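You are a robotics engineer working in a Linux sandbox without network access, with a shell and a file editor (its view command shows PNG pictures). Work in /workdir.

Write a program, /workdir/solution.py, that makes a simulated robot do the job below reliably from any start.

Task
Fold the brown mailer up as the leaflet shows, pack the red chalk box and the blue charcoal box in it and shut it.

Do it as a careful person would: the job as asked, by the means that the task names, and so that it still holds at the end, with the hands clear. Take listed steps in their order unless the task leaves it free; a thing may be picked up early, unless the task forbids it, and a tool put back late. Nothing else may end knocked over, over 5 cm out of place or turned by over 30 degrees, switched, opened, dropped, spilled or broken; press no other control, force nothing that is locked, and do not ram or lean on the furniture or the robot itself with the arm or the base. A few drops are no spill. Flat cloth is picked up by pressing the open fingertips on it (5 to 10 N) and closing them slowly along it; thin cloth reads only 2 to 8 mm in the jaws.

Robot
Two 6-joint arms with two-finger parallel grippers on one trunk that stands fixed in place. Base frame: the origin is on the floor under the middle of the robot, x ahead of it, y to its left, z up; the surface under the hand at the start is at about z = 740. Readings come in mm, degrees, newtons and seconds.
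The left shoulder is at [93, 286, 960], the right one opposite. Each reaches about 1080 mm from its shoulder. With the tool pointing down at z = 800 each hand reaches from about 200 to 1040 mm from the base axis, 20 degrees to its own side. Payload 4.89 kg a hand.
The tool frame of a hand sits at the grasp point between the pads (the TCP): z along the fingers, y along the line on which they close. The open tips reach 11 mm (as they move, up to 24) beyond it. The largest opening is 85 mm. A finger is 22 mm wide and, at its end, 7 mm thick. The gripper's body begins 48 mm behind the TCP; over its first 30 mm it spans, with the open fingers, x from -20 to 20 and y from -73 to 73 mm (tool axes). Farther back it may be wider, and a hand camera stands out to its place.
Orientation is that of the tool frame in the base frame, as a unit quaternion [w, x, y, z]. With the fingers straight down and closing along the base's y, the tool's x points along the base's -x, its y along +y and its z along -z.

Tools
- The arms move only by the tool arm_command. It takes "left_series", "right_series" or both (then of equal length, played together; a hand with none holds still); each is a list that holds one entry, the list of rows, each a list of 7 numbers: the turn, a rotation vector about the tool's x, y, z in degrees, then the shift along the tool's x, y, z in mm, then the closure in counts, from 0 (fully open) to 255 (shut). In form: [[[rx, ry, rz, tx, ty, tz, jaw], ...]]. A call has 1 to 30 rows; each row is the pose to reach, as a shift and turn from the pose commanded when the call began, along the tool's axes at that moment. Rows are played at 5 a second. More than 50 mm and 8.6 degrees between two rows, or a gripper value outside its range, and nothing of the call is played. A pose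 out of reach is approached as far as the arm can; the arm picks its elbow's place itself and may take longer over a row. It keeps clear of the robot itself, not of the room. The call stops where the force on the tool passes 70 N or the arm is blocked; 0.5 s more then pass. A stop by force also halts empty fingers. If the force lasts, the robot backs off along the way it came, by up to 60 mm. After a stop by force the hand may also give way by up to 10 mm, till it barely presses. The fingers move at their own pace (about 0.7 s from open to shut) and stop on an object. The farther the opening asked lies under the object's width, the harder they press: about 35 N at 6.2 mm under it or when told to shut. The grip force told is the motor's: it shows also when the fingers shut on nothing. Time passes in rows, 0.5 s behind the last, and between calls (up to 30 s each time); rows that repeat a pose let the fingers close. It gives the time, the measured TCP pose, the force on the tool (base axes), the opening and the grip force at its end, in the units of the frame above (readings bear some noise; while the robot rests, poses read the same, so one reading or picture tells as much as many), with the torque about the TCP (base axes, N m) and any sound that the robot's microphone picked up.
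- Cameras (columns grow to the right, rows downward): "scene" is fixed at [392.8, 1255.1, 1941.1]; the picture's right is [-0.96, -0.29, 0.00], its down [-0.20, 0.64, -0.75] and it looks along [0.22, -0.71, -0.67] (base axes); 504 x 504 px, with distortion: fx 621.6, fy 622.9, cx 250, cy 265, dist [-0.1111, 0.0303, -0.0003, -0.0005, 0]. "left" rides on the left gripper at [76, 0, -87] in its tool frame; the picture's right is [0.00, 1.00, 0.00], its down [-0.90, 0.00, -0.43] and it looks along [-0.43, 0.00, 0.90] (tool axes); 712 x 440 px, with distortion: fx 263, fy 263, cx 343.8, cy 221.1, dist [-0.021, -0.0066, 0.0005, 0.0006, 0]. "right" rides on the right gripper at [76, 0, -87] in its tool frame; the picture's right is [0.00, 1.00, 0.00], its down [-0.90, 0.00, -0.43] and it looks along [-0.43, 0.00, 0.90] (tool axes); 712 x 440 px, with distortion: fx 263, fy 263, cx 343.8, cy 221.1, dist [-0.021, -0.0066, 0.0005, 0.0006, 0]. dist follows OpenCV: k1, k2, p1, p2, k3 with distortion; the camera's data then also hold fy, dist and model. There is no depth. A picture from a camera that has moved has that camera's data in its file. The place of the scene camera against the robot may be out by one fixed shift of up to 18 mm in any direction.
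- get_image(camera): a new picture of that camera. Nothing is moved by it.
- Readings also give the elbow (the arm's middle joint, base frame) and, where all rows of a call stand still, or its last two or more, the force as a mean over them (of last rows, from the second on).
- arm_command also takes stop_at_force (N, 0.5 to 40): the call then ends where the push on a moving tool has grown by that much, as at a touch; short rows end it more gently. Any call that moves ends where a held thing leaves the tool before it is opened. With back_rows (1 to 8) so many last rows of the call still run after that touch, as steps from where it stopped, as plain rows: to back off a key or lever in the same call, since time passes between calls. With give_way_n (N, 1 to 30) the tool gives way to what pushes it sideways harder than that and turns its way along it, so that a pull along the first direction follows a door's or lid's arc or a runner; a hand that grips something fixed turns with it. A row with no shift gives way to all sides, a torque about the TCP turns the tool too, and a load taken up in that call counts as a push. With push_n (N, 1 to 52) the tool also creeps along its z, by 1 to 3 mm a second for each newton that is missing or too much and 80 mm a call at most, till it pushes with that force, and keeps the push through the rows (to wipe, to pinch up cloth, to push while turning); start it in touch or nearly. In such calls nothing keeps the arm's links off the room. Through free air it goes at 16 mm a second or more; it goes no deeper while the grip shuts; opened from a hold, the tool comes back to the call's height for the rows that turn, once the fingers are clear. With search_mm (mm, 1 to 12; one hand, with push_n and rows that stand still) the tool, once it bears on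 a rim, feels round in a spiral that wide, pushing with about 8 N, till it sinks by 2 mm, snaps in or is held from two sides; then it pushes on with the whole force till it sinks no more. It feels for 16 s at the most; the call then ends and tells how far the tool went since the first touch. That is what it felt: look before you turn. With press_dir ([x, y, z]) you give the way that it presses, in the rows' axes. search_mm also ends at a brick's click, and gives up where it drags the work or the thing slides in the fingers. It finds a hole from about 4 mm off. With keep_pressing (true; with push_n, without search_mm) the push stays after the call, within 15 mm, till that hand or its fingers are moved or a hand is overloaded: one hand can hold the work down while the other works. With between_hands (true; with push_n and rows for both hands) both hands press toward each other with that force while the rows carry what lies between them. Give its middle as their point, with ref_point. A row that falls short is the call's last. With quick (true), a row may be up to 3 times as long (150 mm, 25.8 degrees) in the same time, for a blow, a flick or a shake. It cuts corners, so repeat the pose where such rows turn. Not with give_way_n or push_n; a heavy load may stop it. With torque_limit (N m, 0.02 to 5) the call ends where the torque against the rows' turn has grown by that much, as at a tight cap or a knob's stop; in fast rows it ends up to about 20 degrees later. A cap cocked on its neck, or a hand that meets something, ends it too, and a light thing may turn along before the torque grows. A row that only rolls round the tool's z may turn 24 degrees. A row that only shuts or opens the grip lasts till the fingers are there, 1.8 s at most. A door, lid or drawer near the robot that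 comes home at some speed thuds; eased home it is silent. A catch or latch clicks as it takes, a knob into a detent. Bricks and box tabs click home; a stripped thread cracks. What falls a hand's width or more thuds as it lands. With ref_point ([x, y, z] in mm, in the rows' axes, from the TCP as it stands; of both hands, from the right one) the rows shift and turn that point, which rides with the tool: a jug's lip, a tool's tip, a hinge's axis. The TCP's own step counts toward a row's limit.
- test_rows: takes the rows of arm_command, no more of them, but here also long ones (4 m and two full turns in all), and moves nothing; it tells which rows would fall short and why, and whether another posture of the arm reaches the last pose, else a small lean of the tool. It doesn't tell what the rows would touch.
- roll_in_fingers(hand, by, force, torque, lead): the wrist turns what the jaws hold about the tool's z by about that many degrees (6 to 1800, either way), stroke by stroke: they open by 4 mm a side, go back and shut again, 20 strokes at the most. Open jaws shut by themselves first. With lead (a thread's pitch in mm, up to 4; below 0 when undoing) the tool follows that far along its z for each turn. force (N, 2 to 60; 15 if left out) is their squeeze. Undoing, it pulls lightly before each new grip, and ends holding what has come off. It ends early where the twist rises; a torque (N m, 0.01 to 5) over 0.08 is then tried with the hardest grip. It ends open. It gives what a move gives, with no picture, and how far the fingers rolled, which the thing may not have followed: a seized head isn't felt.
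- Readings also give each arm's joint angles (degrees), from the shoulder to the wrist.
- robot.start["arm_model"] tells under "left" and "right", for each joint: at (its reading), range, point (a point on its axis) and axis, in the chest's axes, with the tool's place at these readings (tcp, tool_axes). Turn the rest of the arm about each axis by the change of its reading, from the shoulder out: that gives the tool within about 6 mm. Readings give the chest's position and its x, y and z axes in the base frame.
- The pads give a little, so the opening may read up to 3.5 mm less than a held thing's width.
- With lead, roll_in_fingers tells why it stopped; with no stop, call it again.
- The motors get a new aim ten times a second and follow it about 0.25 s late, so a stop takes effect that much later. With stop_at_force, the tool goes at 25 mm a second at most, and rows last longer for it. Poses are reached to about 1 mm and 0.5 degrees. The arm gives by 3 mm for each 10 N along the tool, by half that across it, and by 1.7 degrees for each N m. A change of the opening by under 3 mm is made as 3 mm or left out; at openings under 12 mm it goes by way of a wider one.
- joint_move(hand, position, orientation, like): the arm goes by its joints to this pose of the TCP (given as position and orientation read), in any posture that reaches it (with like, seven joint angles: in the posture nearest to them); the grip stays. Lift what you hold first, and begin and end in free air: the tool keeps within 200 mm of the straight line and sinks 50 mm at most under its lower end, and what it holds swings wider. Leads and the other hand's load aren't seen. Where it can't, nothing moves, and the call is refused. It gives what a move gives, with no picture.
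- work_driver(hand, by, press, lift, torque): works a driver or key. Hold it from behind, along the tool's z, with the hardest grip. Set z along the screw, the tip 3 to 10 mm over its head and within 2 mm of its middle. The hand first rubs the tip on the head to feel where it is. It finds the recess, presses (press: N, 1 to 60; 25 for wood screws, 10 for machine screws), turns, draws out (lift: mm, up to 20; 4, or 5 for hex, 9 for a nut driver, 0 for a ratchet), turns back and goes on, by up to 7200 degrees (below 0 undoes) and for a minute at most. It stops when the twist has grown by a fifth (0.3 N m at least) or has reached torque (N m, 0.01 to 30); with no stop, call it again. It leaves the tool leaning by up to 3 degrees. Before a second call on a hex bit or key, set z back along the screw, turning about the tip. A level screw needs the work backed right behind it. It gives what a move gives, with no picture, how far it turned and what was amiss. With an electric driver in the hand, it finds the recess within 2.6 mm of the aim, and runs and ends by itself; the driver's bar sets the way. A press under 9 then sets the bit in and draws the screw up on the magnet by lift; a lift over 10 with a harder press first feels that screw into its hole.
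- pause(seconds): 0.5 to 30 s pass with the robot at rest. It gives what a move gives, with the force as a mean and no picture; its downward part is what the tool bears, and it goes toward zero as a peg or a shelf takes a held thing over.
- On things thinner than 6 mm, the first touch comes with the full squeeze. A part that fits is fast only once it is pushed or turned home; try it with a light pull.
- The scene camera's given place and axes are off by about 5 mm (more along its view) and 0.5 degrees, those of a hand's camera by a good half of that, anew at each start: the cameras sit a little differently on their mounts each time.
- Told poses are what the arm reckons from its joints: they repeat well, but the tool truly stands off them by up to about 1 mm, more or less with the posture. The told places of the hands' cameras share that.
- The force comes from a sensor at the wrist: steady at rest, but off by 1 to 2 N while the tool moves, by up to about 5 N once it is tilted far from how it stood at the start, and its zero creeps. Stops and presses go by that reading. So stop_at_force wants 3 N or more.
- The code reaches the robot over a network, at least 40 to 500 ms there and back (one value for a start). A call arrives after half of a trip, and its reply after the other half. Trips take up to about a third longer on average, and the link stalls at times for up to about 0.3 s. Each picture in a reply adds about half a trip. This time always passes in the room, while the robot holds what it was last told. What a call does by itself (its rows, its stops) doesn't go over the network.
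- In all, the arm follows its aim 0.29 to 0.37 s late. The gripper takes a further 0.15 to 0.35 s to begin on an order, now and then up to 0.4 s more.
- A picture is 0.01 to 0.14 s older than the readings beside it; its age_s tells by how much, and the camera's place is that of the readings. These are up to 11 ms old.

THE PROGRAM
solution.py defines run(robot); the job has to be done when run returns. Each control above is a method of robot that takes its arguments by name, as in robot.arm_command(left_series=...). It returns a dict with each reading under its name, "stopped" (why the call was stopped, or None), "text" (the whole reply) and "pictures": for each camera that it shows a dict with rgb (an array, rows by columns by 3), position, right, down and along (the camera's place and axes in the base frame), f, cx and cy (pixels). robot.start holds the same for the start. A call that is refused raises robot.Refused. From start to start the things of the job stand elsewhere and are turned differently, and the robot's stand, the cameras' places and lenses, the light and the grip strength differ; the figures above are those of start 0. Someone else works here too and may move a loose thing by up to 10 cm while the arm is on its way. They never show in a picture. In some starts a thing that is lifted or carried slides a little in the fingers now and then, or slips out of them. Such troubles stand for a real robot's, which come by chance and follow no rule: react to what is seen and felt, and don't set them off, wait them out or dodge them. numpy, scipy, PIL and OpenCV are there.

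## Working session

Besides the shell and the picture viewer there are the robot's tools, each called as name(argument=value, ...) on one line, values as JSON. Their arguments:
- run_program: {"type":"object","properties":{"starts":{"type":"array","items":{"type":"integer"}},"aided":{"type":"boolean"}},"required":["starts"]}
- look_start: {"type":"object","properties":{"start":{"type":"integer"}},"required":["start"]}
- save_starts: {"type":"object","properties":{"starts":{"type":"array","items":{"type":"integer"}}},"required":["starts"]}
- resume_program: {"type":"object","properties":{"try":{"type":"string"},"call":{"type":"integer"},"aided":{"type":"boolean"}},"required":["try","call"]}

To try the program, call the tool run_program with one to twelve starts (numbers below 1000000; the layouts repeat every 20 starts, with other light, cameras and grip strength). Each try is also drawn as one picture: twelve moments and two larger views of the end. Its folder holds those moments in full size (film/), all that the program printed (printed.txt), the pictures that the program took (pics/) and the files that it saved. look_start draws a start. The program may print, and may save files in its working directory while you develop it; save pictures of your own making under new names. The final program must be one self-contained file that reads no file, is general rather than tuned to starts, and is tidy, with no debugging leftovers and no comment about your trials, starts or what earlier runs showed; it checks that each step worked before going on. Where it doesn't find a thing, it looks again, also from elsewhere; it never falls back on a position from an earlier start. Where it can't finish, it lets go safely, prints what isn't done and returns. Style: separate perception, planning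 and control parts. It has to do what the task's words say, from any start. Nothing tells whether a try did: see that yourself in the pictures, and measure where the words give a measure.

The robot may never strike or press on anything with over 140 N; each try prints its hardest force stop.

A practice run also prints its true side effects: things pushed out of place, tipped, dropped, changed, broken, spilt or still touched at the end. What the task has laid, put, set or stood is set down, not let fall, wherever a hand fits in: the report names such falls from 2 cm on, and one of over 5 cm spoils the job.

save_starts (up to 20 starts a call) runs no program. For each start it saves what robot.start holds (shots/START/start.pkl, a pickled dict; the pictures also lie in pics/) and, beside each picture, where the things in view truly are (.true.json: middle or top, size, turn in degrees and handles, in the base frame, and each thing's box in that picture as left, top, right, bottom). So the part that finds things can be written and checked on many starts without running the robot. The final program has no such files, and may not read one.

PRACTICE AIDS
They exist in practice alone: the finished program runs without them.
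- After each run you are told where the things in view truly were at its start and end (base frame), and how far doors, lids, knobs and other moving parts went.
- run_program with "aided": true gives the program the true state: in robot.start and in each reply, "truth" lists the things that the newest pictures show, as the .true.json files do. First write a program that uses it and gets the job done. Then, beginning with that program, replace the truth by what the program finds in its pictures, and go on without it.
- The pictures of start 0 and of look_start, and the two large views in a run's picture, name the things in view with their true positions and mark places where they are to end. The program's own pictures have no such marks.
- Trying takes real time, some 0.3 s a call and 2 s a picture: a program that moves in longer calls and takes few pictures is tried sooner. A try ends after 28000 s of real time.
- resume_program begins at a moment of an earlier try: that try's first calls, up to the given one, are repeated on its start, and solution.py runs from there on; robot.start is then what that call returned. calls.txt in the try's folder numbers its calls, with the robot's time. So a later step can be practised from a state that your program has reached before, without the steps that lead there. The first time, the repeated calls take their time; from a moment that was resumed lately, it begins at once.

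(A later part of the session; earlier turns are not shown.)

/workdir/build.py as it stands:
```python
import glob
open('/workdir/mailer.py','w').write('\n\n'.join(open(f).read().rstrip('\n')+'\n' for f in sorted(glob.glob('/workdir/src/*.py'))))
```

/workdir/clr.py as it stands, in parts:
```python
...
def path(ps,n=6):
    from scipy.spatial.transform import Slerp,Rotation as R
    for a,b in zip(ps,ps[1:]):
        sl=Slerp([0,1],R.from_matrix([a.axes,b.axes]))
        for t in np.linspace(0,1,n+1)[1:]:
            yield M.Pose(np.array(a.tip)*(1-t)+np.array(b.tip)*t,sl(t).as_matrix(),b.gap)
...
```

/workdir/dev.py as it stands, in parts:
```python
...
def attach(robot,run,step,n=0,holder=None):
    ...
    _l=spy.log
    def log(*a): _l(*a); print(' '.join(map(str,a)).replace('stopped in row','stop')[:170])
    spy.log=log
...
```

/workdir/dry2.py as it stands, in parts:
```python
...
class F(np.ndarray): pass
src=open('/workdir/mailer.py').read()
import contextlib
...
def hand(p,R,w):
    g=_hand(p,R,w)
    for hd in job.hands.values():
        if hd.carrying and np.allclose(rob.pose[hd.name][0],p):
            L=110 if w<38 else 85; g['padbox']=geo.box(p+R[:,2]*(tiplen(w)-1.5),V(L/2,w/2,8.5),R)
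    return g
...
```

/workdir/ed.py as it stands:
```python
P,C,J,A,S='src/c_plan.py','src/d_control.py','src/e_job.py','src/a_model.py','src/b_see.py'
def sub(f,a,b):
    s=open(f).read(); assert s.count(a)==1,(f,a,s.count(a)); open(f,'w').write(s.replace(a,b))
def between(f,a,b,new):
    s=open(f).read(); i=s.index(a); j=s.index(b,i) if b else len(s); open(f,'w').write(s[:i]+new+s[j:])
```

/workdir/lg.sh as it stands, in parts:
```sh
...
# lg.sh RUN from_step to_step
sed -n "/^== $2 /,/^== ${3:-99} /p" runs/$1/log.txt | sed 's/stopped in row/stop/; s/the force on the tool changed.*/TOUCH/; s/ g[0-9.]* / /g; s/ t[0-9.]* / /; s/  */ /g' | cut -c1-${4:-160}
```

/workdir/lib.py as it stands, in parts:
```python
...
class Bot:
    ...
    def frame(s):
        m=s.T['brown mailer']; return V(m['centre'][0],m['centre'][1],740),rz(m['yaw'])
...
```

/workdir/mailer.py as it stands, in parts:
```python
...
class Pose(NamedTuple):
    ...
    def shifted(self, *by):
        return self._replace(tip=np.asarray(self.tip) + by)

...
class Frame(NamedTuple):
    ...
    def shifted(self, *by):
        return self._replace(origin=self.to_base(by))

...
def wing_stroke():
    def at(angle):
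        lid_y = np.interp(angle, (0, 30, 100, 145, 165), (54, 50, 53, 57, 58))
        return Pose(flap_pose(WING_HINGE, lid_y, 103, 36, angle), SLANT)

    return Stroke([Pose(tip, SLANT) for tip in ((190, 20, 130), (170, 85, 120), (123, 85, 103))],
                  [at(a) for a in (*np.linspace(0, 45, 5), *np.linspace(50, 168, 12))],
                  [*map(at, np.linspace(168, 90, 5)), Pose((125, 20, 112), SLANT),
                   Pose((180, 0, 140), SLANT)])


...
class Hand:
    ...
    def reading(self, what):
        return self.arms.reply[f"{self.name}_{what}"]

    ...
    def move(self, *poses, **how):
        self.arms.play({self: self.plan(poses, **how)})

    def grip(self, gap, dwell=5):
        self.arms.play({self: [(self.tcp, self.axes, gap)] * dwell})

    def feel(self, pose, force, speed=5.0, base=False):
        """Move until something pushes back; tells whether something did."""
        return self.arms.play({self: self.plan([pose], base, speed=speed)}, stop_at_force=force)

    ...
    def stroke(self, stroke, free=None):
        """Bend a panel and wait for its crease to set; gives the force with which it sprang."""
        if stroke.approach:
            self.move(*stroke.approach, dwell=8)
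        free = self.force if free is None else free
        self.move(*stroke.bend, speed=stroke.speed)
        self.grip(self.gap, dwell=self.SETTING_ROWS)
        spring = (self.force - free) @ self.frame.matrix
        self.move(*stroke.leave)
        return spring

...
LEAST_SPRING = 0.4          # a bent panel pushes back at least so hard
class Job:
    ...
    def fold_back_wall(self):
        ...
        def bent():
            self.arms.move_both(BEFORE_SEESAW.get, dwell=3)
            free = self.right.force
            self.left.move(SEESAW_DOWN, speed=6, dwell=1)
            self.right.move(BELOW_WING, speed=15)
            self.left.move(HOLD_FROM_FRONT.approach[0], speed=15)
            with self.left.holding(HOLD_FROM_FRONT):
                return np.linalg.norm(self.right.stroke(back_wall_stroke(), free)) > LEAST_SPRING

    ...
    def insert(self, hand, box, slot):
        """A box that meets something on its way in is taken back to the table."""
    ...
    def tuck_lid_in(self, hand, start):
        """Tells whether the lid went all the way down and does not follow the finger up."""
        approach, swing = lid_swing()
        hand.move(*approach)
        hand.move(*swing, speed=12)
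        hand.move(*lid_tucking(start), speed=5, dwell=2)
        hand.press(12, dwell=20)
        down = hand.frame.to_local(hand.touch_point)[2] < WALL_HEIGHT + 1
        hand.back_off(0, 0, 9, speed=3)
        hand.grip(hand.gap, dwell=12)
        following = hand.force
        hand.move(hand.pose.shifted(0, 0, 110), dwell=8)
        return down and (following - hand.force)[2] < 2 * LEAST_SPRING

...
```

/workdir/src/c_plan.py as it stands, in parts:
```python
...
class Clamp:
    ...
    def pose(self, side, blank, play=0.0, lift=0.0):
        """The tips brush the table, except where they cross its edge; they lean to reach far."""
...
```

```bash
cd /workdir; for r in runs/073_*/log.txt; do awk '/^== 8/,/^== 9/' $r | grep -o "[lr]wing=[0-9]*\|\[[^]]*\]$" | tr '\n' ' '; echo; done; cat > tmp/e74.py <<'EOF'
import sys; sys.path.insert(0,'/workdir')
from ed import *
sub(C,'''    def feel(self, pose, force''','''    def resting_force(self, dwell=6):
        """The mean force while the hand stands still."""
        self.grip(self.gap, dwell)
        return np.array(self.reading("mean force"))

    def feel(self, pose, force''')
between(C,'''        if stroke.approach:''','''        self.move(*stroke.leave)''','''        if stroke.approach:
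            self.move(*stroke.approach, dwell=3)
        free = self.resting_force() if free is None else free
        self.move(*stroke.bend, speed=stroke.speed)
        spring = (self.resting_force(self.SETTING_ROWS) - free) @ self.frame.matrix
''')
sub(J,"free = self.right.force\n","free = self.right.resting_force()\n")
sub(J,'''        hand.grip(hand.gap, dwell=12)
        following = hand.force
        hand.move(hand.pose.shifted(0, 0, 110), dwell=8)
        return down and (following - hand.force)[2] < 2 * LEAST_SPRING''','''        following = hand.resting_force(12)
        hand.move(hand.pose.shifted(0, 0, 110), dwell=3)
        return down and (following - hand.resting_force())[2] < 2 * LEAST_SPRING''')
EOF
python tmp/e74.py && python build.py && grep -n "mean" dry.py dry2.py | head -3; tail -12 runs/073_start41/log.txt | cut -c1-150; grep -h "tuck_lid_in" runs/04[234]*/log.txt | cut -c1-130 | tail -24
```

```text
rwing=0 rwing=44 rwing=45 rwing=21 [ 1.9  0.2 -1.7] rwing=166 rwing=96 [ 0.7 -0.9  0. ] lwing=45 lwing=21 [ 0.6 -0.5  0.5] lwing=158 lwing=91 [ 0.3 -1.5 -0.5] 
rwing=0 rwing=45 rwing=22 [-1.   1.3  1.7] rwing=159 rwing=92 [ 1.2 -1.3  0.3] lwing=45 lwing=20 [-1.3 -0.1 -0.8] lwing=158 lwing=91 [ 0.7 -2.1 -0.1] 
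rwing=0 rwing=44 rwing=23 [0.5 0.5 1.1] rwing=163 rwing=95 [ 0.5 -0.4 -0.5] rwing=94 rwing=166 rwing=99 [ 1.2 -1.  -0.6] lwing=45 lwing=21 [ 2.  -1.3 -0.4] lwing=159 lwing=92 [ 0.3 -1.7 -1. ] 
rwing=0 rwing=44 rwing=20 [ 2.8  1.5 -0.3] rwing=168 rwing=97 [ 0.7 -1.1 -0.4] lwing=45 lwing=21 [ 1.3  1.2 -0.1] lwing=162 lwing=163 lwing=94 [ 1.  -1.4 -0.2] 
rwing=0 rwing=45 rwing=23 [ 1.2 -0.8 -1.5] rwing=162 rwing=95 [ 1.2 -1.3 -0.1] lwing=1 lwing=45 lwing=22 [0.5 0.8 0.8] rwing=94 lwing=162 lwing=94 [-0.2 -1.1  0.1] 
rwing=0 rwing=44 rwing=20 [2.4 2.  1. ] rwing=167 rwing=97 [ 0.2 -1.2 -0.5] lwing=45 lwing=21 [ 1.3  2.5 -1.1] lwing=164 lwing=95 [ 0.9 -1.8 -0.6] 
#293 t760.7 shut_lid.tuck_lid_in r:F[0.1 0.1 2.6] w84.5 g1.6 | lid=40 
#294 t767.5 shut_lid.tuck_lid_in r:F[0.7 0.3 0.9] w57.6 g1.0 | B=91 lid=42 red=(15,-12,11,1,0) 
#295 t774.9 shut_lid.tuck_lid_in r:F[0.9 0.1 1.4] w42.5 g1.4 | blue=(6,32,11,180,0) lid=77 red=(15,-12,11,0,0) tuck=100 
#296 t777.8 shut_lid.tuck_lid_in r:F[1.5 0.1 2.7] w50.4 g2.0 | F=89 lid=87 tuck=93 
#297 t782.6 tuck_lid_in.press r:F[ 0.8 -2.7 11.6] w51.3 g2.9 | lid=91 tuck=88 
#298 t785.1 tuck_lid_in.back_off r:F[-0.4  0.1 -0.2] w49.9 g0.1 | tuck=89 
#299 t788.2 tuck_lid_in.grip r:F[-0.8  0.1 -0.4] w49.9 g0.0 |  
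#300 t791.2 shut_lid.tuck_lid_in r:F[-1.   0.2 -0.5] w49.9 g0.1 | red=(15,-11,11,0,0) 
#301 t792.3 holding.back_off l:F[-2.5 -0.4  2. ] w0.0 g28.5 | lbe=89 lfe=89 lid=90 red=(15,-12,11,0,0) 
#302 t793.9 shut_lid.holding l:F[-2.  -0.7  1.4] w0.0 g28.7 |  
#303 t797.2 shut_lid.move_both l:F[-1.8 -0.3  1. ] w0.0 g29.0 r:F[-1.6  0.3 -3.2] w0.0 g28.3 | rbe=90 
END B=91 F=89 M=(1,0,1,0,0) blue=(6,32,11,180,0) lbe=89 lfe=89 lid=90 lin=90 lout=90 ltop=90 lwing=94 rbe=90 red=(15,-12,11,0,0) rfe=89 rin=88 rout=90
#274 t741.8 shut_lid.tuck_lid_in r:F[-0.5  0.8  1.4] w37.2 g0.5 | M=(7,44,0,0,0) blue=(1,76,10,180,0) lbe=89 lid=69 red=(21,31,10,
#275 t747.8 shut_lid.tuck_lid_in r:F[ 0.  -0.8  1. ] w47.6 g0.2 | M=(8,46,0,0,0) blue=(2,78,10,180,0) lbe=90 lid=80 red=(21,33,10,
#276 t752.6 tuck_lid_in.press r:F[-0.7 -0.6  0.9] w47.6 g0.1 | M=(8,60,0,-1,0) blue=(2,88,10,180,0) red=(22,42,10,179,0) tuck=64 
#277 t754.3 tuck_lid_in.back_off r:F[ 0.  -0.4  0.1] w47.6 g0.0 | M=(8,65,0,-1,0) blue=(2,92,10,180,0) lid=76 red=(22,46,10,179,0)
#278 t757.5 tuck_lid_in.grip r:F[-0.2 -0.4  0.3] w47.6 g0.0 |  
#279 t760.6 shut_lid.tuck_lid_in r:F[ 0.  -0.7 -0.7] w47.6 g0.1 | M=(8,66,0,-1,0) blue=(3,93,10,180,0) lid=53 red=(22,47,10,179,0)
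#263 t697.2 tuck_lid_in r:F[ 0.4 -0.8  0.5] w84.4 g0.1 | B=91 F=91 M=(1,0,0,0,0) blue=(-4,32,10,180,0) lbe=89 lfe=89 lid=52 lin=93
#264 t701.1 tuck_lid_in r:F[-0.5 -0.3  0.5] w84.0 g0.1 | lfe=90 
#265 t707.9 tuck_lid_in r:F[ 3.4 -1.2 14.7] w56.8 g36.0 | M=(1,-1,0,0,0) blue=(-4,31,10,180,0) lid=48 tuck=100 
#266 t713.9 tuck_lid_in r:F[ 0.3 -0.2  1.6] w49.2 g0.6 | M=(8,12,0,-1,0) blue=(3,44,10,179,0) lfe=89 lid=87 ltop=86 lwing=94 red=(
#267 t715.2 tuck_lid_in r:F[ 0.6 -1.6  2.5] w49.2 g0.7 | tuck=27 
#268 t720.0 tuck_lid_in.press r:F[ 1.4 -2.6 11.5] w50.4 g3.2 | tuck=21 
#269 t721.7 tuck_lid_in.back_off r:F[-0.4  0.   0.7] w49.2 g0.3 | lid=86 tuck=28 
#270 t724.9 tuck_lid_in.grip r:F[-0.3  0.2  0.8] w49.2 g0.2 |  
#271 t728.0 tuck_lid_in r:F[-0.1  0.  -0.8] w49.2 g0.0 | M=(7,12,0,0,0) blue=(2,44,10,179,0) lid=53 red=(20,1,10,180,0) 
#263 t697.2 tuck_lid_in r:F[ 0.4 -0.8  0.5] w84.4 g0.1 | B=91 F=91 M=(1,0,0,0,0) blue=(-5,33,11,180,0) lbe=89 lfe=89 lid=52 lin=92
#264 t701.0 tuck_lid_in r:F[-0.9  0.   0.7] w84.0 g0.1 |  
#265 t708.6 tuck_lid_in r:F[ 0.3 -0.9 -0.1] w64.0 g0.2 | lid=54 
#266 t716.1 tuck_lid_in r:F[-0.6 -0.7  0.7] w37.6 g0.5 | F=90 lid=74 tuck=102 
#267 t720.0 tuck_lid_in r:F[0.9 0.6 2.7] w50.4 g1.3 | F=89 lid=87 tuck=92 
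#268 t724.8 tuck_lid_in.press r:F[ 1.3 -1.6 12.3] w48.8 g2.9 | lid=91 tuck=88 
#269 t726.5 tuck_lid_in.back_off r:F[ 0.1 -0.1 -0.3] w48.0 g0.2 |  
#270 t729.7 tuck_lid_in.grip r:F[ 0.  -0.1 -0.1] w48.0 g0.1 | tuck=89 
#271 t732.8 tuck_lid_in r:F[-0.2 -0.1 -0.2] w48.0 g0.0 | lid=90 
```

```bash
cd /workdir && python - <<'EOF'
from ed import *
sub(P,"*np.linspace(50, 168, 12))],\n                  [*map(at, np.linspace(168, 90, 5))","*np.linspace(50, 165, 12))],\n                  [*map(at, np.linspace(165, 90, 5))")
EOF
python build.py; grep -n "ft_force" dry*.py | cut -c1-220; grep -n "resting_force" mailer.py
```

```text
dry.py:14:            p,R=s.pose[h]; r.update({h+'_position':list(p),h+'_orientation':q_of(R),h+'_ft_force':[0,0,0],h+'_torque':[0,0,0],h+'_width':s.w[h],h+'_gripper_force':0,h+'_joint angles':list(s.q[h])})
dry2.py:19:            for h in HANDS: r[h+'_ft_force']=[0,0,2.9]
933:    def resting_force(self, dwell=6):
996:        free = self.resting_force() if free is None else free
998:        spring = (self.resting_force(self.SETTING_ROWS) - free) @ self.frame.matrix
1242:            free = self.right.resting_force()
1535:        following = hand.resting_force(12)
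1537:        return down and (following - hand.resting_force())[2] < 2 * LEAST_SPRING
```

run_program(starts=[25,21,47], aided=true)

```text
start 25: the program ran to its end; ended at 875 s after 342 calls; force stops 0; side effects: none; picture: runs/074_start25/film.png
truly, at the start (base frame, mm): brown mailer middle [748.0, 190.0, 741.0], turned -126.0 degrees; red chalk box middle [852.0, -102.0, 748.0], turned -128.0 degrees; brown mailer inside top [752.0, 188.0, 743.0], turned -126.0 degrees; blue charcoal box middle [719.0, 442.0, 748.0], turned 44.0 degrees; brown mailer left front ear middle [746.0, 324.0, 741.0], turned to -0.0 degrees (shut 90.0, open 0.0); brown mailer front wall middle [683.0, 237.0, 741.0], turned to 0.0 degrees (shut 90.0, open 0.0); brown mailer left outer wall middle [817.0, 286.0, 741.0], turned to -0.0 degrees (shut 90.0, open 0.0); brown mailer left wall top middle [835.0, 312.0, 741.0], turned to -0.0 degrees (shut 90.0, open 0.0); brown mailer left inner wall middle [854.0, 338.0, 741.0], turned to -0.0 degrees (shut 90.0, open 0.0); brown mailer right front ear middle [621.0, 149.0, 741.0], turned to -0.0 degrees (shut 90.0, open 0.0); brown mailer left back ear middle [875.0, 232.0, 741.0], turned to 0.0 degrees (shut 90.0, open 0.0); brown mailer right outer wall middle [680.0, 95.0, 741.0], turned to -0.0 degrees (shut 90.0, open 0.0); brown mailer back wall middle [814.0, 144.0, 741.0], turned to -0.0 degrees (shut 90.0, open 0.0); brown mailer right wall top middle [661.0, 68.0, 741.0], turned to -0.0 degrees (shut 90.0, open 0.0)
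truly, at the end (base frame, mm): brown mailer middle [675.0, 0.0, 741.0], turned -91.0 degrees; red chalk box middle [664.0, -12.0, 751.0], turned -90.0 degrees; brown mailer inside top [679.0, -1.0, 743.0], turned -91.0 degrees; blue charcoal box middle [707.0, 6.0, 751.0], turned -91.0 degrees; brown mailer left wall top middle [676.0, 85.0, 800.0], turned to 89.1 degrees (shut 90.0, open 0.0); brown mailer right wall top middle [674.0, -86.0, 799.0], turned to 91.0 degrees (shut 90.0, open 0.0); brown mailer left outer wall middle [676.0, 88.0, 771.0], turned to 89.5 degrees (shut 90.0, open 0.0); brown mailer right outer wall middle [674.0, -89.0, 771.0], turned to 89.5 degrees (shut 90.0, open 0.0); brown mailer left lid wing middle [677.0, 77.0, 777.0], turned to 89.9 degrees (shut 90.0, open 0.0); brown mailer right lid wing middle [675.0, -76.0, 777.0], turned to 93.2 degrees (shut 90.0, open 0.0); brown mailer left inner wall middle [676.0, 81.0, 771.0], turned to 90.1 degrees (shut 90.0, open 0.0); brown mailer right inner wall middle [674.0, -82.0, 771.0], turned to 88.3 degrees (shut 90.0, open 0.0); brown mailer lid middle [675.0, 0.0, 798.0], turned to 90.8 degrees (shut 90.0, open 0.0); brown mailer tuck flap middle [626.0, 0.0, 770.0], turned to 88.8 degrees (shut 90.0, open 0.0); brown mailer front wall middle [623.0, 0.0, 770.0], turned to 89.2 degrees (shut 90.0, open 0.0); brown mailer back wall middle [726.0, -1.0, 771.0], turned to 91.2 degrees (shut 90.0, open 0.0)
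truly, parts that move: brown mailer left front ear turns from 90 (shut) to 0 (open) degrees: -0 at the start, -27.9 to 154.7 on the way, 89.4 at the end; brown mailer front wall turns from 90 (shut) to 0 (open) degrees: 0 at the start, -0.6 to 146.7 on the way, 89.2 at the end; brown mailer left outer wall turns from 90 (shut) to 0 (open) degrees: -0 at the start, -0 to 90.4 on the way, 89.5 at the end; brown mailer left wall top turns from 90 (shut) to 0 (open) degrees: -0 at the start, -0 to 99.2 on the way, 89.1 at the end; brown mailer left inner wall turns from 90 (shut) to 0 (open) degrees: -0 at the start, -0 to 109.1 on the way, 90.1 at the end; brown mailer right front ear turns from 90 (shut) to 0 (open) degrees: -0 at the start, -27.9 to 146.7 on the way, 89.4 at the end; brown mailer left back ear turns from 90 (shut) to 0 (open) degrees: 0 at the start, -23.4 to 142.2 on the way, 89.4 at the end; brown mailer right outer wall turns from 90 (shut) to 0 (open) degrees: -0 at the start, -0 to 90.4 on the way, 89.5 at the end
calls 342 B=91 F=89 M=(0,1,1,-1,0) blue=(-6,33,11,-1,0) lbe=89 lfe=89 lid=91 lin=90 lout=90 ltop=89 lwing=90 rbe=90 red=(12,-10,11,0,0) rfe=89 rin=88 rout=90 rtop=91 rwing=93 tuck=89

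start 21: the program ran to its end; ended at 835 s after 331 calls; force stops 1, the hardest at 70 N; side effects: none; picture: runs/074_start21/film.png
truly, at the start (base frame, mm): brown mailer middle [764.0, -29.0, 741.0], turned 2.0 degrees; red chalk box middle [774.0, -286.0, 748.0], turned -113.0 degrees; brown mailer inside top [764.0, -25.0, 743.0], turned 2.0 degrees; blue charcoal box middle [804.0, 297.0, 748.0], turned 180.0 degrees; brown mailer left front ear middle [659.0, -112.0, 741.0], turned to -0.0 degrees (shut 90.0, open 0.0); brown mailer left inner wall middle [583.0, -35.0, 741.0], turned to -0.0 degrees (shut 90.0, open 0.0); brown mailer left wall top middle [614.0, -34.0, 741.0], turned to -0.0 degrees (shut 90.0, open 0.0); brown mailer left outer wall middle [647.0, -33.0, 741.0], turned to -0.0 degrees (shut 90.0, open 0.0); brown mailer front wall middle [767.0, -109.0, 741.0], turned to 0.0 degrees (shut 90.0, open 0.0); brown mailer left lid wing middle [661.0, 127.0, 741.0], turned to 0.0 degrees (shut 90.0, open 0.0); brown mailer left back ear middle [654.0, 46.0, 741.0], turned to 0.0 degrees (shut 90.0, open 0.0); brown mailer right front ear middle [874.0, -105.0, 741.0], turned to -0.0 degrees (shut 90.0, open 0.0); brown mailer tuck flap middle [757.0, 205.0, 741.0], turned to -0.0 degrees (shut 90.0, open 0.0); brown mailer back wall middle [762.0, 51.0, 741.0], turned to -0.0 degrees (shut 90.0, open 0.0); brown mailer lid middle [759.0, 130.0, 741.0], turned to -0.0 degrees (shut 90.0, open 0.0); brown mailer right outer wall middle [882.0, -26.0, 741.0], turned to -0.0 degrees (shut 90.0, open 0.0)
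truly, at the end (base frame, mm): brown mailer middle [674.0, -1.0, 741.0], turned -90.0 degrees; red chalk box middle [663.0, -8.0, 751.0], turned -90.0 degrees; brown mailer inside top [678.0, -1.0, 743.0], turned -90.0 degrees; blue charcoal box middle [706.0, -3.0, 751.0], turned 90.0 degrees; brown mailer right wall top middle [673.0, -87.0, 799.0], turned to 91.1 degrees (shut 90.0, open 0.0); brown mailer left wall top middle [674.0, 84.0, 800.0], turned to 88.6 degrees (shut 90.0, open 0.0); brown mailer right outer wall middle [673.0, -90.0, 771.0], turned to 89.5 degrees (shut 90.0, open 0.0); brown mailer left outer wall middle [674.0, 87.0, 771.0], turned to 89.5 degrees (shut 90.0, open 0.0); brown mailer left lid wing middle [674.0, 76.0, 778.0], turned to 89.4 degrees (shut 90.0, open 0.0); brown mailer right lid wing middle [674.0, -77.0, 778.0], turned to 93.1 degrees (shut 90.0, open 0.0); brown mailer right inner wall middle [673.0, -83.0, 771.0], turned to 88.2 degrees (shut 90.0, open 0.0); brown mailer left inner wall middle [674.0, 80.0, 772.0], turned to 90.7 degrees (shut 90.0, open 0.0); brown mailer lid middle [674.0, -1.0, 799.0], turned to 89.3 degrees (shut 90.0, open 0.0); brown mailer tuck flap middle [625.0, -1.0, 773.0], turned to 90.3 degrees (shut 90.0, open 0.0); brown mailer front wall middle [622.0, -1.0, 770.0], turned to 89.2 degrees (shut 90.0, open 0.0); brown mailer back wall middle [725.0, -2.0, 771.0], turned to 91.2 degrees (shut 90.0, open 0.0)
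truly, parts that move: brown mailer left front ear turns from 90 (shut) to 0 (open) degrees: -0 at the start, -17.5 to 144.1 on the way, 89.4 at the end; brown mailer left inner wall turns from 90 (shut) to 0 (open) degrees: -0 at the start, -0 to 109.9 on the way, 90.7 at the end; brown mailer left wall top turns from 90 (shut) to 0 (open) degrees: -0 at the start, -0 to 99.4 on the way, 88.6 at the end; brown mailer left outer wall turns from 90 (shut) to 0 (open) degrees: -0 at the start, -0.1 to 90.4 on the way, 89.5 at the end; brown mailer front wall turns from 90 (shut) to 0 (open) degrees: 0 at the start, -0.4 to 142.7 on the way, 89.2 at the end; brown mailer left lid wing turns from 90 (shut) to 0 (open) degrees: 0 at the start, 0 to 156.6 on the way, 89.4 at the end; brown mailer left back ear turns from 90 (shut) to 0 (open) degrees: 0 at the start, -23.3 to 148.5 on the way, 89.5 at the end; brown mailer right front ear turns from 90 (shut) to 0 (open) degrees: -0 at the start, -17.5 to 148.6 on the way, 89.4 at the end
calls 331 B=91 F=89 M=(1,0,0,0,0) blue=(3,32,10,-180,0) lbe=90 lfe=89 lid=89 lin=91 lout=90 ltop=89 lwing=89 rbe=90 red=(8,-11,10,0,0) rfe=89 rin=88 rout=90 rtop=91 rwing=93 tuck=90

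start 47: the program ran to its end; ended at 900 s after 324 calls; force stops 0; side effects: none; picture: runs/074_start47/film.png
truly, at the start (base frame, mm): brown mailer middle [748.0, 146.0, 741.0], turned -116.0 degrees; red chalk box middle [721.0, -143.0, 748.0], turned 86.0 degrees; brown mailer inside top [752.0, 144.0, 743.0], turned -116.0 degrees; blue charcoal box middle [767.0, 448.0, 748.0], turned 150.0 degrees; brown mailer left front ear middle [725.0, 277.0, 741.0], turned to -0.0 degrees (shut 90.0, open 0.0); brown mailer front wall middle [676.0, 181.0, 741.0], turned to 0.0 degrees (shut 90.0, open 0.0); brown mailer right inner wall middle [668.0, -17.0, 741.0], turned to -0.0 degrees (shut 90.0, open 0.0); brown mailer left inner wall middle [828.0, 308.0, 741.0], turned to -0.0 degrees (shut 90.0, open 0.0); brown mailer left wall top middle [814.0, 280.0, 741.0], turned to -0.0 degrees (shut 90.0, open 0.0); brown mailer left outer wall middle [800.0, 251.0, 741.0], turned to -0.0 degrees (shut 90.0, open 0.0); brown mailer right wall top middle [682.0, 11.0, 741.0], turned to -0.0 degrees (shut 90.0, open 0.0); brown mailer right front ear middle [630.0, 84.0, 741.0], turned to -0.0 degrees (shut 90.0, open 0.0); brown mailer right outer wall middle [696.0, 40.0, 741.0], turned to -0.0 degrees (shut 90.0, open 0.0); brown mailer right back ear middle [772.0, 14.0, 741.0], turned to 0.0 degrees (shut 90.0, open 0.0); brown mailer left back ear middle [867.0, 207.0, 741.0], turned to 0.0 degrees (shut 90.0, open 0.0)
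truly, at the end (base frame, mm): brown mailer middle [674.0, -1.0, 741.0], turned -90.0 degrees; red chalk box middle [663.0, -9.0, 751.0], turned 90.0 degrees; brown mailer inside top [678.0, -1.0, 743.0], turned -90.0 degrees; blue charcoal box middle [705.0, -2.0, 751.0], turned 89.0 degrees; brown mailer right wall top middle [674.0, -86.0, 799.0], turned to 91.0 degrees (shut 90.0, open 0.0); brown mailer left wall top middle [675.0, 85.0, 800.0], turned to 89.1 degrees (shut 90.0, open 0.0); brown mailer right lid wing middle [673.0, -77.0, 782.0], turned to 92.7 degrees (shut 90.0, open 0.0); brown mailer left lid wing middle [674.0, 76.0, 782.0], turned to 92.1 degrees (shut 90.0, open 0.0); brown mailer right outer wall middle [674.0, -89.0, 771.0], turned to 89.5 degrees (shut 90.0, open 0.0); brown mailer left outer wall middle [675.0, 88.0, 771.0], turned to 89.5 degrees (shut 90.0, open 0.0); brown mailer right inner wall middle [674.0, -82.0, 771.0], turned to 88.3 degrees (shut 90.0, open 0.0); brown mailer left inner wall middle [675.0, 81.0, 771.0], turned to 90.2 degrees (shut 90.0, open 0.0); brown mailer lid middle [675.0, -1.0, 803.0], turned to 85.2 degrees (shut 90.0, open 0.0); brown mailer tuck flap middle [625.0, 0.0, 780.0], turned to 94.1 degrees (shut 90.0, open 0.0); brown mailer front wall middle [622.0, 0.0, 770.0], turned to 89.2 degrees (shut 90.0, open 0.0); brown mailer back wall middle [725.0, -1.0, 771.0], turned to 91.2 degrees (shut 90.0, open 0.0)
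truly, parts that move: brown mailer left front ear turns from 90 (shut) to 0 (open) degrees: -0 at the start, -27.1 to 146.2 on the way, 89.4 at the end; brown mailer front wall turns from 90 (shut) to 0 (open) degrees: 0 at the start, -0.4 to 146.2 on the way, 89.2 at the end; brown mailer right inner wall turns from 90 (shut) to 0 (open) degrees: -0 at the start, -0 to 111.1 on the way, 88.3 at the end; brown mailer left inner wall turns from 90 (shut) to 0 (open) degrees: -0 at the start, -0 to 108.5 on the way, 90.2 at the end; brown mailer left wall top turns from 90 (shut) to 0 (open) degrees: -0 at the start, -0 to 98.6 on the way, 89.1 at the end; brown mailer left outer wall turns from 90 (shut) to 0 (open) degrees: -0 at the start, -0 to 90.4 on the way, 89.5 at the end; brown mailer right wall top turns from 90 (shut) to 0 (open) degrees: -0 at the start, -0 to 94.9 on the way, 91 at the end; brown mailer right front ear turns from 90 (shut) to 0 (open) degrees: -0 at the start, -27.1 to 149.6 on the way, 89.4 at the end
calls 324 B=91 F=89 M=(1,0,1,0,0) blue=(2,31,11,179,0) lbe=89 lfe=89 lid=85 lin=90 lout=90 ltop=89 lwing=92 rbe=90 red=(9,-11,11,180,0) rfe=89 rin=88 rout=90 rtop=91 rwing=93 tuck=94
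```

```bash
cd /workdir; c(){ sed 's/ t[0-9.]* / /; s/stopped in row/stop/; s/stops so far: [0-9]*, the hardest at [0-9]* N//; s/[lr][bf]e=[0-9]* //g' | cut -c1-${1:-170}; }; grep -B4 -A5 "limit" runs/074_start21/log.txt | c; echo; tail -15 runs/074_start47/log.txt | c; echo;  tail -10 runs/074_start21/log.txt | c 120; for r in runs/074_*/log.txt; do grep spring $r | awk '{printf "%s ",$2}'; echo; done
```

```text
#71 holding.found l:F[-0.6  0.8 -0.6] w0.0 g16.4 | B=80 
#72 found.press l:F[-9.8  4.5 35.8] w0.0 g12.2 | B=79 M=(0,0,0,0,0) 
#73 fold.stroke r:F[-1.2 -2.9  0.2] w0.0 g17.3 |  
#74 resting_force.grip r:F[-1.1 -3.   0.5] w0.0 g17.9 |  
#75 fold.stroke r:F[-2.3 -1.4  4.7] w0.0 g11.8 | F=138 M=(0,3,0,2,0) lfe=-9 rfe=-9  stop 23 (left hand): the force on the tool passed its limit at 70 N (the readings are 
#76 steady.press l:F[-7.7  5.4 35.2] w0.0 g11.4 | F=137 lfe=-6 rfe=-6 
#77 fold.stroke r:F[-2.   0.4 11.3] w0.0 g11.7 | F=142 M=(1,3,0,2,0) lfe=-13 rfe=-13 
#78 resting_force.grip r:F[-3.1  0.2  9.6] w0.0 g12.0 | F=143 lfe=-18 rfe=-18 
#79 fold.stroke r:F[-1.7 -0.1  0.7] w0.0 g17.7 | F=83 lfe=-5 rfe=-5 
   spring 10.19 [-3.  -1.9  9.6]

#311 found.press l:F[-5.5 -1.7 22. ] w0.0 g15.8 | M=(1,0,2,0,0) blue=(2,31,12,180,0) red=(9,-12,12,180,0) 
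#312 shut_lid.tuck_lid_in r:F[-0.3  0.4  0.5] w84.0 g0.1 | M=(1,0,1,0,0) blue=(2,31,11,180,0) red=(9,-12,11,180,0) 
#313 shut_lid.tuck_lid_in r:F[0.7 1.1 3.2] w85.1 g1.3 | B=91 lid=40 
#314 shut_lid.tuck_lid_in r:F[1.2 1.1 1.6] w57.8 g0.6 | lid=42 
#315 shut_lid.tuck_lid_in r:F[-1.4  1.1  2.7] w35.7 g0.5 | lid=68 tuck=105 stop 23 (right hand): the held thing left the tool; the commanded pose is now the measured one
#316 shut_lid.tuck_lid_in r:F[1.8 0.6 2.5] w49.0 g1.4 | F=89 lid=86 tuck=94 
#317 tuck_lid_in.press r:F[ 1.3  0.  11.1] w50.2 g2.5 | lid=91 tuck=88 
#318 tuck_lid_in.back_off r:F[-0.5  1.1  0.4] w48.3 g0.0 | tuck=89 
#319 resting_force.grip r:F[-0.5  1.1  0.7] w48.3 g0.1 | lid=90 red=(9,-11,11,180,0) tuck=90 
#320 shut_lid.tuck_lid_in r:F[-0.5  0.5 -0.1] w48.3 g0.0 | blue=(2,31,11,179,0) lid=89 
#321 resting_force.grip r:F[-0.5  0.2 -0.3] w48.3 g0.0 |  
#322 holding.back_off l:F[-0.4 -0.8 -2.7] w0.0 g15.9 | lid=85 tuck=94 
#323 shut_lid.holding l:F[-0.3 -0.6 -1.8] w0.0 g15.4 |  
#324 shut_lid.move_both l:F[-0.3 -0.3 -2.2] w0.0 g15.6 r:F[-0.6  0.  -2.4] w0.0 g16.2 | 
END B=91 F=89 M=(1,0,1,0,0) blue=(2,31,11,179,0) lid=85 lin=90 lout=90 ltop=89 lwing=92 red=(9,-11,11,180,0) rin=88 rout=90 rtop=91 rwing=93 tuck=94

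#323 shut_lid.tuck_lid_in r:F[ 0.4 -0.4  2.3] w50.9 g0.9 | F=89 lid=86 tuck=93 
#324 tuck_lid_in.press r:F[ 0.5 -3.  11.7] w49.6 g3.2 | M=(1,0,0,0,0) lid=91 tuck=88 
#325 tuck_lid_in.back_off r:F[-0.7 -0.5  0. ] w48.0 g0.0 | tuck=89 
#326 resting_force.grip r:F[-0.8 -0.4  0. ] w48.0 g0.2 | M=(2,0,0,0,0) 
#327 shut_lid.tuck_lid_in r:F[-0.7 -0.7 -0.5] w48.0 g0.1 | lid=90 
#328 resting_force.grip r:F[-0.8 -0.7 -0.5] w48.0 g0.0 | tuck=90 
#329 holding.back_off l:F[-1.1 -1.1 -1.7] w0.0 g17.7 | M=(1,0,0,0,0) lid=89 
#330 shut_lid.holding l:F[-1.2  0.1 -1.8] w0.0 g17.7 |  
#331 shut_lid.move_both l:F[-0.7 -0.3 -2.4] w0.0 g18.0 r:F[-1.9  0.5  0.1] w0.0 g17.1 | 
END B=91 F=89 M=(1,0,0,0,0) blue=(3,32,10,-180,0) lid=89 lin=91 lout=90 ltop=89 lwing=89 red=(8,-11,10,0,0) rin=88 rout=
11.09 10.19 1.31 0.84 1.07 1.35 1.63 1.52 1.94 4.43 3.84 1.25 1.60 1.58 7.27 
10.41 9.69 1.58 1.51 0.95 0.89 1.95 2.20 2.21 1.34 1.69 2.09 1.66 1.94 3.16 
10.39 9.47 0.64 1.01 0.93 0.90 1.62 1.49 1.08 4.32 2.46 2.09 1.14 1.88 6.96 
```

```bash
cd /workdir && for r in runs/03[2-9]_*/log.txt runs/07[34]_*/log.txt; do grep -q "^== 12" $r || continue; python - $r <<'EOF'
import sys,re
t=open(sys.argv[1]).read()
def seg(a,b):
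    m=re.search(r'== %d .*?(?=== %d |\Z)'%(a,b),t,re.S); return m.group(0) if m else ''
f=lambda s,k:re.findall(r'\b%s=(-?\d+)'%k,s)
s9,s12=seg(9,10),seg(12,13)
print(sys.argv[1][5:16],'s9 tuck',f(s9,'tuck'),'lid',f(s9,'lid'),'| s10-11 tuck',f(seg(10,12),'tuck')[:2],'| s12 lid',f(s12,'lid')[-6:],'tuck',f(s12,'tuck')[-7:],'w',f(s12,'lwing')[-1:],f(s12,'rwing')[-1:])
EOF
done | tr -d "'"; grep -ho "brown mailer lid middle[^;]*turned to [0-9.]*" runs/0{45,46,62}_*/*.txt 2>/dev/null | head; ls runs/062_start24
```

```text
032_start10 s9 tuck [139] lid [-1, 0, -64, -65, -36] | s10-11 tuck [80] | s12 lid [40, 55, 86, 91, 90, 90] tuck [111, 93, 88, 89, 90, 90] w [95] [96]
032_start12 s9 tuck [138] lid [-1, 0, -62, -34] | s10-11 tuck [80] | s12 lid [40, 55, 64, 87, 91, 91] tuck [111, 92, 88, 89, 89] w [93] [95]
032_start7/ s9 tuck [138] lid [0, -61, -34] | s10-11 tuck [80, 79] | s12 lid [40, 55, 86, 91, 91] tuck [111, 93, 88, 89, 89] w [94] [96]
032_start8/ s9 tuck [1, 138] lid [-1, -60, -61, -34] | s10-11 tuck [80] | s12 lid [40, 55, 86, 91, 90, 90] tuck [111, 93, 88, 89, 89] w [96] [97]
033_start15 s9 tuck [138, 139] lid [-63, -35] | s10-11 tuck [80] | s12 lid [41, 57, 87, 91, 90, 90] tuck [112, 92, 88, 89, 89] w [95] [97]
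073_start12 s9 tuck [138] lid [0, -62, -63, -35] | s10-11 tuck [80] | s12 lid [87, 91, 90, 92, 91, 91] tuck [101, 93, 88, 89, 88, 88] w [91] [96]
073_start14 s9 tuck [138, 139] lid [0, -62, -63, -35] | s10-11 tuck [80] | s12 lid [42, 76, 86, 92, 91, 91] tuck [101, 93, 88, 88] w [91] [91]
073_start25 s9 tuck [117] lid [0, -68, -37] | s10-11 tuck [68] | s12 lid [40, 42, 76, 86, 91, 91] tuck [67, 68, 73, 101, 93, 88, 88] w [92] [99]
073_start41 s9 tuck [139] lid [0, -63, -64, -35] | s10-11 tuck [80] | s12 lid [42, 77, 87, 91, 90, 90] tuck [100, 93, 88, 89, 89] w [94] [97]
073_start45 s9 tuck [139] lid [-64, -36] | s10-11 tuck [80] | s12 lid [43, 77, 87, 92, 91, 91] tuck [100, 93, 88, 88] w [94] [94]
073_start58 s9 tuck [1, 138, 139] lid [-63, -35] | s10-11 tuck [80] | s12 lid [42, 77, 87, 92, 91, 91] tuck [100, 93, 88, 88] w [95] [97]
074_start21 s9 tuck [-1, 139] lid [0, -64, -65, -36] | s10-11 tuck [80] | s12 lid [76, 86, 91, 90, 89, 89] tuck [101, 93, 88, 89, 90, 90] w [89] [93]
074_start25 s9 tuck [138] lid [0, -62, -35] | s10-11 tuck [80] | s12 lid [40, 43, 76, 86, 91, 91] tuck [101, 93, 88, 89, 89] w [90] [93]
074_start47 s9 tuck [138, 139] lid [0, -63, -64, -36] | s10-11 tuck [80] | s12 lid [86, 91, 90, 89, 85, 85] tuck [105, 94, 88, 89, 90, 94, 94] w [92] [93]
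calls.txt
film
film.png
pics
printed.txt
solution.py
```

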